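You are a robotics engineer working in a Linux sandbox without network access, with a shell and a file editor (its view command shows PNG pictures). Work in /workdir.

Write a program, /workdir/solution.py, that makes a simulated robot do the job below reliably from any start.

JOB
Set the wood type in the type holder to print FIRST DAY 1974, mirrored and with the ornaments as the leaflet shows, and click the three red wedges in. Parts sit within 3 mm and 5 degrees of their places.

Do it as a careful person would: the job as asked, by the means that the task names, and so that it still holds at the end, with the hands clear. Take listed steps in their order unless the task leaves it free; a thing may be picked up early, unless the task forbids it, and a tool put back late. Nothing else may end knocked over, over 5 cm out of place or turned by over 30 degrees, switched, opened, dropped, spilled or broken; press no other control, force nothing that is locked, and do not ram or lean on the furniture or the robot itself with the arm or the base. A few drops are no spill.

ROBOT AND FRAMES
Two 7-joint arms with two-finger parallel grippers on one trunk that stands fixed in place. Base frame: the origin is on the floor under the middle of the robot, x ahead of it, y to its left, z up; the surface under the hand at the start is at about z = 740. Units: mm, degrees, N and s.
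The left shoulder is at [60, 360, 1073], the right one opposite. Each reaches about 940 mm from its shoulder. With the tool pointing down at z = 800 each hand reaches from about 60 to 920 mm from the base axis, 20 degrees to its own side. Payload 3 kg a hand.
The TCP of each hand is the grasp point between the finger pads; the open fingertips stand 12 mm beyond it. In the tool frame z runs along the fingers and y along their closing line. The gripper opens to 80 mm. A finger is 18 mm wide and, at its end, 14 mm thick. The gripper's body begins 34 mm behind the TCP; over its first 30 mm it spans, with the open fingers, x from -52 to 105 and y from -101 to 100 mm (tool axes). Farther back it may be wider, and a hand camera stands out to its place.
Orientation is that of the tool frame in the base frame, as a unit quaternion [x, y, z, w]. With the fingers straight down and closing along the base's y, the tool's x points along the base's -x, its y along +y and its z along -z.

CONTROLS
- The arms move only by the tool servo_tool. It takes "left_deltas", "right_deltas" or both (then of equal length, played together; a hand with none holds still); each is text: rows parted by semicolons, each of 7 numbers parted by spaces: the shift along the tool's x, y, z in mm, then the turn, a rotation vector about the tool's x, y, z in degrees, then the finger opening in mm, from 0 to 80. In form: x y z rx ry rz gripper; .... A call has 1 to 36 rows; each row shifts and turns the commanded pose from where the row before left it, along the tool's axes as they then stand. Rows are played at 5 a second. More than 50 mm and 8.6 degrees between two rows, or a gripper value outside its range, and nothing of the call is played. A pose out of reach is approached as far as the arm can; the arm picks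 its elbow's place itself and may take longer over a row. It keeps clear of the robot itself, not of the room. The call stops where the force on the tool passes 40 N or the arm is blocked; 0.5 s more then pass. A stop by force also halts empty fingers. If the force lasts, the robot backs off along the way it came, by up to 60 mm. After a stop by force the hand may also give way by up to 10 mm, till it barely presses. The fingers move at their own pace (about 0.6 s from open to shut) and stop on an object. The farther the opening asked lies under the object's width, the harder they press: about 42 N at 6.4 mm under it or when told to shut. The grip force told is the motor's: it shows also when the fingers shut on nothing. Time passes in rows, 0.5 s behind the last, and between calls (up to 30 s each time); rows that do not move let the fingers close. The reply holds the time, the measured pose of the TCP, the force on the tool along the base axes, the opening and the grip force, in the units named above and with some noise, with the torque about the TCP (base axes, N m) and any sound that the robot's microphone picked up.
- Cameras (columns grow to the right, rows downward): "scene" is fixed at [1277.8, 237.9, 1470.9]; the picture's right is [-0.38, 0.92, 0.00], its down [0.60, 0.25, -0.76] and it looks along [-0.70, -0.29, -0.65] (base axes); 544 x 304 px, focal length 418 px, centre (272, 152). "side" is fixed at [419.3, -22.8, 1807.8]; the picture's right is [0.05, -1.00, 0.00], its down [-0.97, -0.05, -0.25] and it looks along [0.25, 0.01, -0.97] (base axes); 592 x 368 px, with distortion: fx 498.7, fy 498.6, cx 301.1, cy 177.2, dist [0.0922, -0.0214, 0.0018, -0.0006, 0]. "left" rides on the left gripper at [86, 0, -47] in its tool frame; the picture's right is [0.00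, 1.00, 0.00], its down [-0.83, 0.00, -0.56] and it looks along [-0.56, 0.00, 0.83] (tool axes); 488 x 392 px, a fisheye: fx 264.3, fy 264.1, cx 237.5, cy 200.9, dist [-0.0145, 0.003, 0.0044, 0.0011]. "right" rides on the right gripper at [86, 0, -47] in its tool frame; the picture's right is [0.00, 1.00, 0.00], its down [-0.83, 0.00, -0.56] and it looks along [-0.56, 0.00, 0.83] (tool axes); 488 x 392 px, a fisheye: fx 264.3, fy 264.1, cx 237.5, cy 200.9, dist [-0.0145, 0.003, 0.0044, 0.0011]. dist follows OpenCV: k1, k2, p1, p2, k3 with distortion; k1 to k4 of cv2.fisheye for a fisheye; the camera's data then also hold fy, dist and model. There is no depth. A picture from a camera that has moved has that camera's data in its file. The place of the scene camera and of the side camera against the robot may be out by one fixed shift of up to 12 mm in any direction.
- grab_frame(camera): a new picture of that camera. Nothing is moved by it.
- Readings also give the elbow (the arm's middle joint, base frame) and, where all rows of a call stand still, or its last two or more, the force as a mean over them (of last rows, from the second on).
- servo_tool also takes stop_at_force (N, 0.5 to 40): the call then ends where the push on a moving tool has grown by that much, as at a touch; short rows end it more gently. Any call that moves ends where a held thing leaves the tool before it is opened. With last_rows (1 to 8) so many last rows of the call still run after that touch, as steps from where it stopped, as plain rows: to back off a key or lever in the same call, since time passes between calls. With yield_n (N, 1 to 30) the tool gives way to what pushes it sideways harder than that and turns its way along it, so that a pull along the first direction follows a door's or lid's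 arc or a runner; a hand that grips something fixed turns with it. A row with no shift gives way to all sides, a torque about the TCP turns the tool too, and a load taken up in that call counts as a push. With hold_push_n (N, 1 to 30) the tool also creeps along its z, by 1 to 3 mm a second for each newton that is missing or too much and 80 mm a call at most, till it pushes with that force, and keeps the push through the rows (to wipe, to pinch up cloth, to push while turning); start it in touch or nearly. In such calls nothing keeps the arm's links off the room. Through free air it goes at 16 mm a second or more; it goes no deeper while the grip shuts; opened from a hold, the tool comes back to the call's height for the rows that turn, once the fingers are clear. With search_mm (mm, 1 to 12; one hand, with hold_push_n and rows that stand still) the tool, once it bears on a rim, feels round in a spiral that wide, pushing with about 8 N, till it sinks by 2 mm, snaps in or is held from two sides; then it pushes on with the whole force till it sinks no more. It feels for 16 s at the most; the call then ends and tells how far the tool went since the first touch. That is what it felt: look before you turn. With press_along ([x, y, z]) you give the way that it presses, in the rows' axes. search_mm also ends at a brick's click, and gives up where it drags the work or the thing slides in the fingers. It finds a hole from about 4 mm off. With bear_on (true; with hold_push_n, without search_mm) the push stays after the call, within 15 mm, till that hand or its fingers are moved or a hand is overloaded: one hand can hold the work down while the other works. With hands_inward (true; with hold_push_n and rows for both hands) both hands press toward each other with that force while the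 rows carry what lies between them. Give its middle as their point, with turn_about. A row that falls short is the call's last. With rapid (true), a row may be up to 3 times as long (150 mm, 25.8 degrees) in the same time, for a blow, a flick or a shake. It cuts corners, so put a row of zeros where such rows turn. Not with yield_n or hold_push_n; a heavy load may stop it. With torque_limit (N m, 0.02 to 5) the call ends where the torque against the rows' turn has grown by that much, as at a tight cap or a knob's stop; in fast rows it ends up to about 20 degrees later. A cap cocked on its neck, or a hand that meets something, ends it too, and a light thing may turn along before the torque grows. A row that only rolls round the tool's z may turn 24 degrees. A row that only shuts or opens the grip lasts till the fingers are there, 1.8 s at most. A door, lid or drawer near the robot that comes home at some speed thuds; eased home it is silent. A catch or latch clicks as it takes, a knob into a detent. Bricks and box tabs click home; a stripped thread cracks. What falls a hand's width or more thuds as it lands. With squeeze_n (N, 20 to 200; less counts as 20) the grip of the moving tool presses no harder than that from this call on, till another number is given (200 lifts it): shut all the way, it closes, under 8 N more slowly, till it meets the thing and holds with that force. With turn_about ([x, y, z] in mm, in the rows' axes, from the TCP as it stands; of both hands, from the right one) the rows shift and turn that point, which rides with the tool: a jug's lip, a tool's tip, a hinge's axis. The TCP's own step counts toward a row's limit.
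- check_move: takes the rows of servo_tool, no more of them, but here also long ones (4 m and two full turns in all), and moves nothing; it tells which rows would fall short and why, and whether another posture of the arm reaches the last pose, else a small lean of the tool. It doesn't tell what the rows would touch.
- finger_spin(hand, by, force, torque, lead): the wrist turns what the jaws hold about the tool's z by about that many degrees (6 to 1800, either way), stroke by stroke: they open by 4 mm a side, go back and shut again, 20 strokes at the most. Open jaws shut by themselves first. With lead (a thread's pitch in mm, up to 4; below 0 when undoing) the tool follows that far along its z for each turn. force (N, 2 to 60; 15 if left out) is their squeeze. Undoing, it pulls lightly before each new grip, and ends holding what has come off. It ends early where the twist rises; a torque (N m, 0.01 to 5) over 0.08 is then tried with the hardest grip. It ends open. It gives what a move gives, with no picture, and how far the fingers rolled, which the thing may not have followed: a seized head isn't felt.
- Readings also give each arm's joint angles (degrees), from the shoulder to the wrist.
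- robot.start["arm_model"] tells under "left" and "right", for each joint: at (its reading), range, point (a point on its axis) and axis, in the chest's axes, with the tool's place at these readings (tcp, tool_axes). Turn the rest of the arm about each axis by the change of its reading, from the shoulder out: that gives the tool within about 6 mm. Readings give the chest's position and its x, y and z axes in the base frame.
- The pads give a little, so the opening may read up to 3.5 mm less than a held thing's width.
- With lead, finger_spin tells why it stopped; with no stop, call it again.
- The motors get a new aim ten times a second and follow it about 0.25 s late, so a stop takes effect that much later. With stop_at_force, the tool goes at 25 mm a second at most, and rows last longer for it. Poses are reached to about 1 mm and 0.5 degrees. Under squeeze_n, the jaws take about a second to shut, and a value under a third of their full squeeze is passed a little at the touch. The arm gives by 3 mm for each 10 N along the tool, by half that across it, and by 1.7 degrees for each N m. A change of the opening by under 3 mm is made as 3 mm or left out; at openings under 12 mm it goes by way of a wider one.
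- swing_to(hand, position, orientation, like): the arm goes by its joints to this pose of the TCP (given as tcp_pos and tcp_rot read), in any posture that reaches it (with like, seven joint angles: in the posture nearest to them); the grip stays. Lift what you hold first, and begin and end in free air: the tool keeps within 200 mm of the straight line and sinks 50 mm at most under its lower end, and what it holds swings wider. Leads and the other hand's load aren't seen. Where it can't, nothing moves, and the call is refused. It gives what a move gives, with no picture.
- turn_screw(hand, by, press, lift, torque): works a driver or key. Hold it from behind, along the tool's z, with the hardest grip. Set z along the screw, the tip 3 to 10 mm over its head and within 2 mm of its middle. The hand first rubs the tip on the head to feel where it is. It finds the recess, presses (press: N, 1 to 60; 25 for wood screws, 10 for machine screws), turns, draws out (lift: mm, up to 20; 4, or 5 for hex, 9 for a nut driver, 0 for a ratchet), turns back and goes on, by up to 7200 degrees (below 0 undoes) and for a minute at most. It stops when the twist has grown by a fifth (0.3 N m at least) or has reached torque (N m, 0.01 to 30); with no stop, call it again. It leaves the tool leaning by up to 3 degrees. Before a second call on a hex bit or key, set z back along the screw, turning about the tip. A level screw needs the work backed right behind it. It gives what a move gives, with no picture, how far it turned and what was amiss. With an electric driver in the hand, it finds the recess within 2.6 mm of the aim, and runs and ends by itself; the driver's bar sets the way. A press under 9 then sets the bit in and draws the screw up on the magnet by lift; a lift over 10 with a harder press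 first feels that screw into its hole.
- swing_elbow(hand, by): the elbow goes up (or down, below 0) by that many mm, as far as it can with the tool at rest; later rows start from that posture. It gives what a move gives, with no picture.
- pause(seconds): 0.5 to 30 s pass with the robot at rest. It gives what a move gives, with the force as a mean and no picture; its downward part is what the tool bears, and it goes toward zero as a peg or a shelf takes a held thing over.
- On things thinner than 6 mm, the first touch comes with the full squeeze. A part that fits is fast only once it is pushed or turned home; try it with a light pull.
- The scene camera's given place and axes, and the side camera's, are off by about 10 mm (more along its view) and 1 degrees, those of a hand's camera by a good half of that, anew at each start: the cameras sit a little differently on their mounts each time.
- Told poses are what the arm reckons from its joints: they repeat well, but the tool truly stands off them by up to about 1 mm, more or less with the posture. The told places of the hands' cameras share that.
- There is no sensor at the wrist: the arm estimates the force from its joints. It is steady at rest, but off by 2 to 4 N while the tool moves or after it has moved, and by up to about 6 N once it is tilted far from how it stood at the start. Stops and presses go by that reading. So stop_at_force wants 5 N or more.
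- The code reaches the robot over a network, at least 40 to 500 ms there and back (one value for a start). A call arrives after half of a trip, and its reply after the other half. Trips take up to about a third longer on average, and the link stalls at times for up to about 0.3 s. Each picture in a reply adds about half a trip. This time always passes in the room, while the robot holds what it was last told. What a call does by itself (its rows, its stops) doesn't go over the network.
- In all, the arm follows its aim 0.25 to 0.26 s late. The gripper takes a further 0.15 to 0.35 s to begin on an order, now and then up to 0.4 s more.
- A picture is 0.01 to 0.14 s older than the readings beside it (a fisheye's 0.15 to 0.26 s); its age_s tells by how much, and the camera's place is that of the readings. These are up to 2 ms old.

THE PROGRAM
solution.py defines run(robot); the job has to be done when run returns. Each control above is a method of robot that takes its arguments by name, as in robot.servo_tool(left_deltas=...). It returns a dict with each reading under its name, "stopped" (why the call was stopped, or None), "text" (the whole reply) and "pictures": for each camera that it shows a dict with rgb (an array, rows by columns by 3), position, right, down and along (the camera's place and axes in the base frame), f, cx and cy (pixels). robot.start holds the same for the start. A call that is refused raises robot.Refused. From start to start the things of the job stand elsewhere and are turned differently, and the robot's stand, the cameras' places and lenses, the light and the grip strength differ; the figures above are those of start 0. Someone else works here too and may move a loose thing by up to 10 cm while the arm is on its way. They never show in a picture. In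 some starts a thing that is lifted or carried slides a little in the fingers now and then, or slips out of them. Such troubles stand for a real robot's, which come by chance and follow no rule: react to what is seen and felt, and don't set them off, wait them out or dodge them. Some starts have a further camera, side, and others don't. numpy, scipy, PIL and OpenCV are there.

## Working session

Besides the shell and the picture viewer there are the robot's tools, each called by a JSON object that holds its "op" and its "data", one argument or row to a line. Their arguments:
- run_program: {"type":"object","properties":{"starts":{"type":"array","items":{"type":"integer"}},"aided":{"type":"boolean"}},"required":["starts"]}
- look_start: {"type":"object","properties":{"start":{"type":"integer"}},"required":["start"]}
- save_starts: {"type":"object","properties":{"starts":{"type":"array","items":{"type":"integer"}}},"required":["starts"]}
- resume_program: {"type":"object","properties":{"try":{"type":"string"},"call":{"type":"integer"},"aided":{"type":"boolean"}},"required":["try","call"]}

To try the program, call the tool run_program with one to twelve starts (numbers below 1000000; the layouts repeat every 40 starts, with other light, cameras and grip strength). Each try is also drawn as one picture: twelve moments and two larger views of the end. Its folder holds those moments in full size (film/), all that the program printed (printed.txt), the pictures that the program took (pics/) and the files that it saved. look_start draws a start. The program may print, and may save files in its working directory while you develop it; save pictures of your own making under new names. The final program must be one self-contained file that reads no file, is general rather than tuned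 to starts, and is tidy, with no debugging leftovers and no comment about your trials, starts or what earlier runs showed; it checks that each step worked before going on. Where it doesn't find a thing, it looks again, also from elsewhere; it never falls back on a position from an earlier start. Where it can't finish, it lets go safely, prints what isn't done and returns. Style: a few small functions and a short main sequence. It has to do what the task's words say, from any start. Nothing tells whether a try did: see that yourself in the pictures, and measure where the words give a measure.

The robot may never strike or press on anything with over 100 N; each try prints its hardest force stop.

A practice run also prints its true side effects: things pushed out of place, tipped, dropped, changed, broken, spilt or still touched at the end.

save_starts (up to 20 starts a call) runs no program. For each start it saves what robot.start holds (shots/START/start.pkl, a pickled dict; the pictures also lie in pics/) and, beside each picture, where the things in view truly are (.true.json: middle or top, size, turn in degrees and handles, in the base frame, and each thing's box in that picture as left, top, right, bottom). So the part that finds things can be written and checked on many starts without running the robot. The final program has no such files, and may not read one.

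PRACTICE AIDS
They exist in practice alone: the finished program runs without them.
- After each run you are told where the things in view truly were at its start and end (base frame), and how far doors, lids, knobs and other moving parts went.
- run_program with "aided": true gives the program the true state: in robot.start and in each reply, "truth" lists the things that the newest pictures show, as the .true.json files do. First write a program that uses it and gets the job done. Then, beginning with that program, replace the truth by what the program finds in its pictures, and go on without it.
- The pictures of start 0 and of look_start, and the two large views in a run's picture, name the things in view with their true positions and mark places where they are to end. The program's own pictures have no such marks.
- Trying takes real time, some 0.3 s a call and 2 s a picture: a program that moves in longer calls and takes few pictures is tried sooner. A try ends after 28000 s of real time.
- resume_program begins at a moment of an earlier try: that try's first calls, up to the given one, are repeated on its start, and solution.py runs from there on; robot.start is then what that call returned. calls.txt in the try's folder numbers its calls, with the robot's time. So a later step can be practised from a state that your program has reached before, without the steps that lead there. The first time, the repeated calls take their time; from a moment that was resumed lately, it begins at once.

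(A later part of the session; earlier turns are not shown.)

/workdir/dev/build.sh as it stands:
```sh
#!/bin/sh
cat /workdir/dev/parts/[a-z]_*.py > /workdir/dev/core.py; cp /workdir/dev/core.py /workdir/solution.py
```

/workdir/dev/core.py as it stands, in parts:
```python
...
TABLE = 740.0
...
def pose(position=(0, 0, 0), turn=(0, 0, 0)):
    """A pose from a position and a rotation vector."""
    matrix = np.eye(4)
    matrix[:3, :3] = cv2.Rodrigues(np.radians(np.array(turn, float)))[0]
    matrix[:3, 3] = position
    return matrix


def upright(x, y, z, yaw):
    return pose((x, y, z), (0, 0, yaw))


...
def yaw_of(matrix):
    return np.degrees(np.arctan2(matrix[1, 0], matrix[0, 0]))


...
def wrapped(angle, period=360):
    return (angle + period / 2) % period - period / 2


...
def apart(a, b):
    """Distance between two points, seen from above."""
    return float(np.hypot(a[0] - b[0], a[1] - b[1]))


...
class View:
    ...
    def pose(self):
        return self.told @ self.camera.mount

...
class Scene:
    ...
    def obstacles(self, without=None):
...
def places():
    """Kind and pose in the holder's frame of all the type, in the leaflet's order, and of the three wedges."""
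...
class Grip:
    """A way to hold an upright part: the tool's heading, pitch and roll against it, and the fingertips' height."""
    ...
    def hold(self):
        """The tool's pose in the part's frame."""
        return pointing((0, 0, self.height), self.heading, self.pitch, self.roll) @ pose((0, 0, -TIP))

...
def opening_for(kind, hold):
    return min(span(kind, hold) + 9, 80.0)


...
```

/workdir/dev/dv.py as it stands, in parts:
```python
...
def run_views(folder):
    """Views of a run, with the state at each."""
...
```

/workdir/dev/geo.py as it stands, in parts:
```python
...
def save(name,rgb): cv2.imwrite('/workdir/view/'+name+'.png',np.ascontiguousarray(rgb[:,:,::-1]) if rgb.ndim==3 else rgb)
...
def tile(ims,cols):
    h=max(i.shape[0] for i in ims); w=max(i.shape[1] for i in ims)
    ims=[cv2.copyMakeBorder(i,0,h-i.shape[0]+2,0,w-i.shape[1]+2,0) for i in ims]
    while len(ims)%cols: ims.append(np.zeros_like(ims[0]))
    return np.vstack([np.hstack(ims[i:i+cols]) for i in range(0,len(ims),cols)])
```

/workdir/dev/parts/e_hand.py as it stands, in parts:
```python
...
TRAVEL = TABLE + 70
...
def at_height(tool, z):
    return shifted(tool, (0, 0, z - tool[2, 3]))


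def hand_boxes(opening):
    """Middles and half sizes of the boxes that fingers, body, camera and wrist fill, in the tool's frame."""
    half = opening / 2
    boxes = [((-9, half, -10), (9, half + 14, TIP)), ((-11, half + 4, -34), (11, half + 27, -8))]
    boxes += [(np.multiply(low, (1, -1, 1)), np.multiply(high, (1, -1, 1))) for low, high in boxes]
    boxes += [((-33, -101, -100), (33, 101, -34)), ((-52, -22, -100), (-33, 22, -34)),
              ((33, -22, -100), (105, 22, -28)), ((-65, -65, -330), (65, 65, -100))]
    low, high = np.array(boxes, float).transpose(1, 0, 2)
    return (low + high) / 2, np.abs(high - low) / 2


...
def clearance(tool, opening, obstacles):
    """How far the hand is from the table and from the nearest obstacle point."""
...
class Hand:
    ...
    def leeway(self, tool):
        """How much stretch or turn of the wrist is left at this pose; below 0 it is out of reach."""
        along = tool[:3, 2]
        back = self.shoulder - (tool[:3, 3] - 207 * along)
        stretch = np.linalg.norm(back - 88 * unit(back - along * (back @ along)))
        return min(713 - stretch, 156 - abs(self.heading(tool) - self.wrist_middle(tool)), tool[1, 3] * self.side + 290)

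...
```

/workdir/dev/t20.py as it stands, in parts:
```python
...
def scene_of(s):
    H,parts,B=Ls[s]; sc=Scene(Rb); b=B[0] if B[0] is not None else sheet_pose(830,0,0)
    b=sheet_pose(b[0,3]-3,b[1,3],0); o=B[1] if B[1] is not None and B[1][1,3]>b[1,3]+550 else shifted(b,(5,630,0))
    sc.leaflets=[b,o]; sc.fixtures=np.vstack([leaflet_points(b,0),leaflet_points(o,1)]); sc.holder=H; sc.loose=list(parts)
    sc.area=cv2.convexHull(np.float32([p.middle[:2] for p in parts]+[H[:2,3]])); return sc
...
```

```bash
cd /workdir; tail -24 runs/020_start33/debug.txt | cut -c1-200; echo; tail -22 runs/020_start11/debug.txt | cut -c1-200
```

```text
 270   move r [ 785.61 -188.61  810.  ] hd 108 err [-1.61  0.31 -1.1 ] w 29.7 F [ 0.2  0.3 -0.7] t 229.70  
 271 view 39 right elbow [365.1, -324.9, 1186.0]
 273 close S [ 785.47 -188.15  750.2 ] yaw 107.9 up 1.00 misfit 0.08
 275   move r [ 785.47 -188.15  781.5 ] hd 108 err [0.63 0.45 0.1 ] w 29.7 F [ 0.  -0.4 -0.6] t 233.50  
 276   move r [ 786.1 -187.7  767.5] hd 108 err [-0.2 -0.1 -0.6] w 29.7 F [-0.3 -1.   0.4] t 235.10 {'stop_at_force': 8} 
 277   move r [ 785.9 -187.8  766.9] hd 108 err [ 0.  -0.1  0.2] w 19.6 F [-0.2 -1.1  0.7] t 236.90  
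 278   move r [ 785.9 -187.9  810. ] hd 108 err [ 0.3  0.3 -0.9] w 19.6 F [ 0.2 -1.  -0.5] t 238.20  
 278 aim 0.57 drop 6.31
 282   move r [606.77 168.46 810.  ] hd 11 err [-0.47 -0.66  1.7 ] w 19.6 F [-0.3 -0.8  0.5] t 242.10  
 283 view 40 right elbow [285.1, -146.1, 1173.9]
 283 holder [549.54 123.73 761.78] yaw 10.35 tilt [0.13 0.06] share 0.98
 283 hold S [0, 1, 2, 4] change [-0.5   0.33  0.47] [-0. -1. -0.] misfit 0.26
 284 hold S [0, 1] change [0.03 0.31 0.  ] [ 0. -0. -0.] misfit 0.26
 284 aim 0.57 drop 6.27
 285   move r [557.87 159.19 810.  ] hd 10 err [-0.07  0.11  0.8 ] w 19.6 F [ 0.1 -0.4 -0.5] t 244.40  
 287   move r [557.87 159.19 802.95] hd 10 err [ 0.03  0.21 -0.55] w 19.6 F [-0.1 -0.5 -0.1] t 246.20  
 290   move r [557.9  159.4  783.22] hd 10 err [ 0.2   0.2  -0.32] w 19.6 F [ 0.6 -0.4 -0.3] t 249.10 {'stop_at_force': 5} 
 292   move r [560.15 159.97 782.9 ] hd 10 err [ 0.15 -0.27  0.2 ] w 19.6 F [ 0.7 -1.  -0.5] t 250.60  
 293   move r [560.3 159.7 783.1] hd 10 err [0.  0.1 0. ] w 23.6 F [ 0.5 -0.1 -0.3] t 252.00  
 294   move r [560.3 159.8 810. ] hd 10 err [0.  0.5 0.2] w 23.6 F [ 0.8 -0.7 -0.9] t 253.50  
 295   move r [606.86 168.14 810.  ] hd 10 err [-0.06 -0.94 -0.7 ] w 23.6 F [ 0.4  1.  -0.3] t 255.10  
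 296 view 41 right elbow [286.0, -145.9, 1172.0]
 296 holder [549.67 123.9  761.58] yaw 10.36 tilt [ 0.1  -0.02] share 0.95
 296 seat S [-2.71  0.04  0.  ] yaw -0.63 misfit 0.34

 501 approach horn right Grip(heading=0, pitch=0, roll=0.0, height=15.5)
 502   move r [ 575.5  -277.93  810.  ] hd 147 err [-1.    0.03 -0.8 ] w 29.6 F [1.3 0.1 0.4] t 463.80  
 503 view 59 right elbow [259.1, -345.0, 1330.9]
 505 close horn [ 575.05 -278.06  750.2 ] yaw 147.7 up 1.00 misfit 0.09
 508   move r [ 575.05 -278.06  781.5 ] hd 148 err [0.45 0.36 0.2 ] w 29.6 F [1.1 0.7 0.5] t 467.80  
 509   move r [ 575.5 -277.7  767.5] hd 147 err [ 0.  -0.1  0.4] w 29.6 F [ 0.8 -1.   0. ] t 469.40 {'stop_at_force': 8} 
 510   move r [ 575.5 -277.8  767.9] hd 147 err [ 0.   0.  -0.1] w 19.6 F [ 0.9 -1.1  0. ] t 471.10  
 511   move r [ 575.5 -277.8  810. ] hd 147 err [ 0.  -0.6 -0.2] w 19.6 F [ 1.2 -1.2 -2.1] t 472.40  
 511 aim 0.56 drop 5.63
 514   move r [670.03  74.73 810.  ] hd 83 err [-1.33  0.27  1.1 ] w 19.6 F [ 1.7 -1.1  0.1] t 475.50  
 515 view 60 right elbow [304.9, -176.9, 1188.0]
 515 holder [663.64  24.38 762.38] yaw 82.80 tilt [0.01 0.07] share 0.98
 516 hold horn [0, 1, 2, 4] change [-1.06  0.28  2.38] [ 0.    1.16 -0.  ] misfit 0.05
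 516 hold horn [0, 1] change [1.16 0.22 0.  ] [ 0. -0. -0.] misfit 0.07
 516 aim 0.56 drop 5.63
 517   move r [664.13  26.33 810.  ] hd 83 err [-0.53  0.17 -0.1 ] w 19.6 F [ 1.3  0.5 -0.8] t 477.60  
 519   move r [664.13  26.33 804.18] hd 83 err [0.17 0.27 0.12] w 19.6 F [ 2.3 -1.5  0.3] t 479.30  
 521   move r [664.3   26.6  783.81] hd 82 err [ 0.3   0.   15.99] w 19.6 F [ 1.2 -1.2  0.6] t 481.00 {'stop_at_force': 5} ["stopped in row 5 (right hand): the force on the tool changed by as much as 
 521 RIM 21.62
 523   move r [664.6  26.6 798.3] hd 82 err [ 0.7 -0.3  1.2] w 19.6 F [ 0.1 -0.3  2.7] t 483.80  
 525   move r [665.3   26.3  783.81] hd 82 err [-0.1   0.3  14.59] w 19.6 F [ 0.1 -1.1  1.1] t 485.10 {'stop_at_force': 5} ["stopped in row 3 (right hand): the force on the tool changed by as much as 
 525 SETBACK the part doesn't go into its pocket
```

```bash
cd /workdir/dev; cat > t47.py <<'E'
from dv import *
ims=[]
for run,ns in (('020_start33',(-2,-1)),('020_start3',(-1,)),('020_start11',(-3,))):
    L=run_views('/workdir/runs/'+run)
    for n in ns:
        e=L[n]; ims.append(cv2.resize(np.clip(cv2.imread(e['file'])[:,:,::-1]*1.2,0,255).astype(np.uint8),None,fx=1.4,fy=1.4))
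    print(run,[(l[:3,3],yaw_of(l)) for l in e['leaflets']])
save('a',tile(ims,2))
E
python3 t47.py; tail -8 ../runs/020_start3/debug.txt | cut -c1-200
```

```text
020_start33 [(array([887.42, 139.38, 745.2 ]), np.float64(-0.2597612407170739)), (array([887.56, 767.25, 745.2 ]), np.float64(-0.2859156811594661))]
020_start3 [(array([885.18, 138.65, 745.2 ]), np.float64(0.9623958718121459)), (array([890.12, 769.  , 745.2 ]), np.float64(-0.1092091345415989))]
020_start11 [(array([833.47, -10.09, 745.2 ]), np.float64(1.2084600852755578)), (array([840.49, 620.54, 745.2 ]), np.float64(-0.026435283415544537))]
 440 approach A right Grip(heading=270, pitch=-20, roll=0, height=13.0)
 442   move r [795.66  21.42 810.  ] hd 166 err [ 0.14 -0.02  0.4 ] w 26.7 F [ 0.9  0.7 -1.1] t 381.40  
 443 view 56 right elbow [335.1, -191.0, 1120.9]
 443 close wedge [799.22  22.1  750.2 ] yaw 151.0 up 1.00 misfit 0.18
 445 new A [854.25 100.23 750.2 ] yaw -102.7 up 1.00 misfit 0.08
 445 SETBACK the A isn't as it was seen before
 446   move r [795.8  21.4 810.4] hd 167 err [-0.1  0.1  0. ] w 39.6 F [ 0.9  0.6 -1.1] t 385.00  
 447   move r [795.7  21.5 810. ] hd 167 err [ 0.   0.1 -0.6] w 39.6 F [ 0.4  0.4 -0.1] t 385.90  
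```

View /workdir/view/a.png

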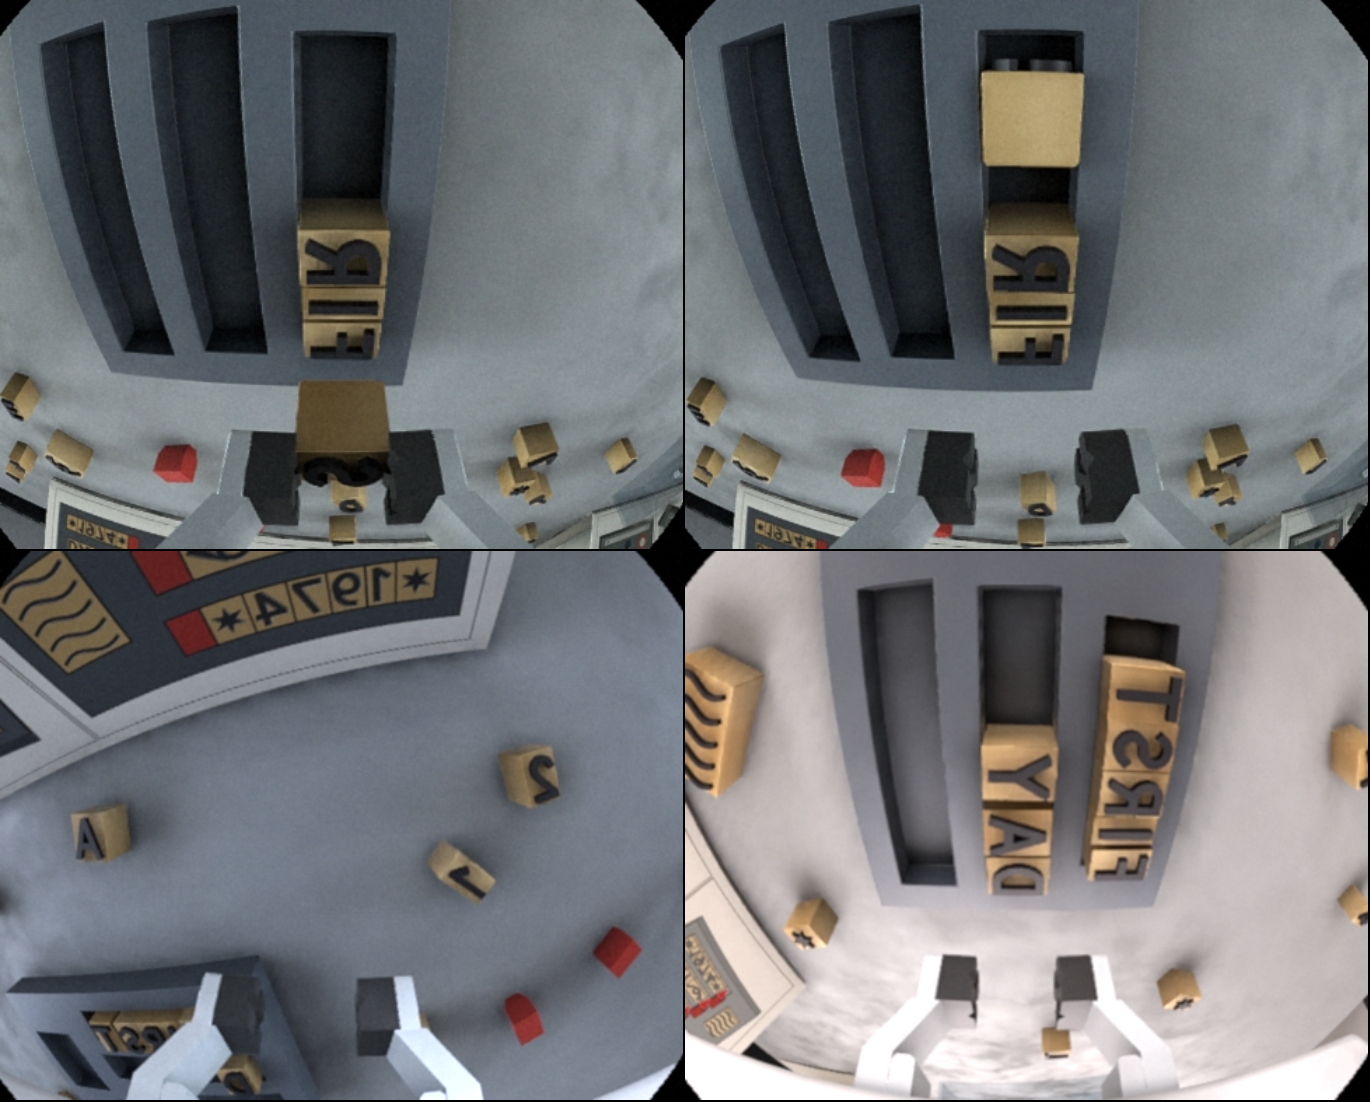

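```bash
cd /workdir/dev; sed -i 's/((33, -22, -100), (105, 22, -28))/((33, -22, -100), (105, 22, -33))/' parts/e_hand.py; sh build.sh; cat > t48.py <<'E'
from t20 import *
from scipy.optimize import differential_evolution
def best(sc,p,top=False):
    obs=sc.obstacles(without=p); obs=obs[np.linalg.norm(obs-p.middle,axis=1)<300]
    out=[]
    for h in sc.hands:
        def parts(v):
            g=Grip(v[0],v[1],v[2],v[3]); T=p.pose@g.hold@pose((v[4],0,0)); op=0 if top else opening_for(p.kind,g.hold)
            return h.leeway(T),min(clearance(at,op,obs) for at in (T,at_height(T,TRAVEL)))
        def f(v):
            l,c=parts(v); return -min(l/2,c)+1e-3*abs(v[2])
        if apart(h.shoulder,p.middle)>1000: continue
        r=differential_evolution(f,[(0,360),(-50,30),(-25,25),(25,28) if top else (11,16),(-5,5)],maxiter=30,popsize=12,seed=1,polish=False)
        out.append((h.name,'abs heading %.0f'%wrapped(r.x[0]+yaw_of(p.pose)),r.x,np.array(parts(r.x))))
    return out
for s,k in ((2,'Y'),(16,'F'),(28,'4'),(32,'R'),(3,'A')):
    sc=scene_of(s); p=[q for q in sc.loose if q.kind==k][0]
    if s==3:
        p.pose=upright(854,100,TABLE,-103); sc.set=places()[:6]
    print(s,k,p.middle,'leaflet',sc.leaflets[0][:2,3],sc.leaflets[1][:2,3])
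    for top in (0,1): print('   ',top,*best(sc,p,top),sep='\n        ')
E
python3 t48.py
```

```text
2 Y [898.  292.  750.2] leaflet [829.54  37.92] [846.87 676.09]
   
        0
        ('left', 'abs heading -74', array([240.24,  25.77,  13.81,  15.95,  -2.86]), array([13.28,  5.82]))
   
        1
        ('left', 'abs heading -80', array([234.01,  24.35,  22.51,  27.98,   3.86]), array([28.32, 13.98]))
16 F [ 919.  -168.   750.2] leaflet [829.95  76.95] [840.32 722.6 ]
   
        0
        ('right', 'abs heading -155', array([165.39, -37.1 ,  -0.  ,  14.  ,  -2.09]), array([6.52, 0.  ]))
   
        1
        ('right', 'abs heading -150', array([170.17, -48.56, -15.16,  26.95,  -3.59]), array([3.12, 1.7 ]))
28 4 [929.  410.  750.2] leaflet [838.57  87.63] [837.65 719.2 ]
   
        0
        ('left', 'abs heading -175', array([ 86.72, -49.  ,  -3.38,  15.38,   4.86]), array([20.68,  2.9 ]))
   
        1
        ('left', 'abs heading -138', array([124.29, -29.46,  22.09,  27.94,  -1.22]), array([19.32,  9.73]))
32 R [895.  440.  750.2] leaflet [837.58 191.57] [842.58 821.57]
   
        0
        ('left', 'abs heading 172', array([303.68, -48.66,  11.6 ,  15.93,   3.76]), array([6.95, 3.4 ]))
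   
        1
        ('left', 'abs heading 177', array([309.04, -49.79,   8.09,  27.82,   1.3 ]), array([12.4 ,  6.28]))
3 A [854.  100.  750.2] leaflet [890.35 140.17] [895.35 770.17]
   
        0
        ('left', 'abs heading 155', array([257.64, -24.34,   4.32,  15.  ,  -4.96]), array([13.64,  6.81]))
        ('right', 'abs heading -150', array([313.33, -48.39,   1.13,  15.95,  -4.98]), array([-19.94,   0.  ]))
   
        1
        ('left', 'abs heading 176', array([279.15, -26.2 ,  13.34,  27.96,  -3.08]), array([35.27, 17.39]))
        ('right', 'abs heading -151', array([312.25, -48.52,  -4.18,  27.95,  -4.98]), array([-16.08,   0.  ]))
```

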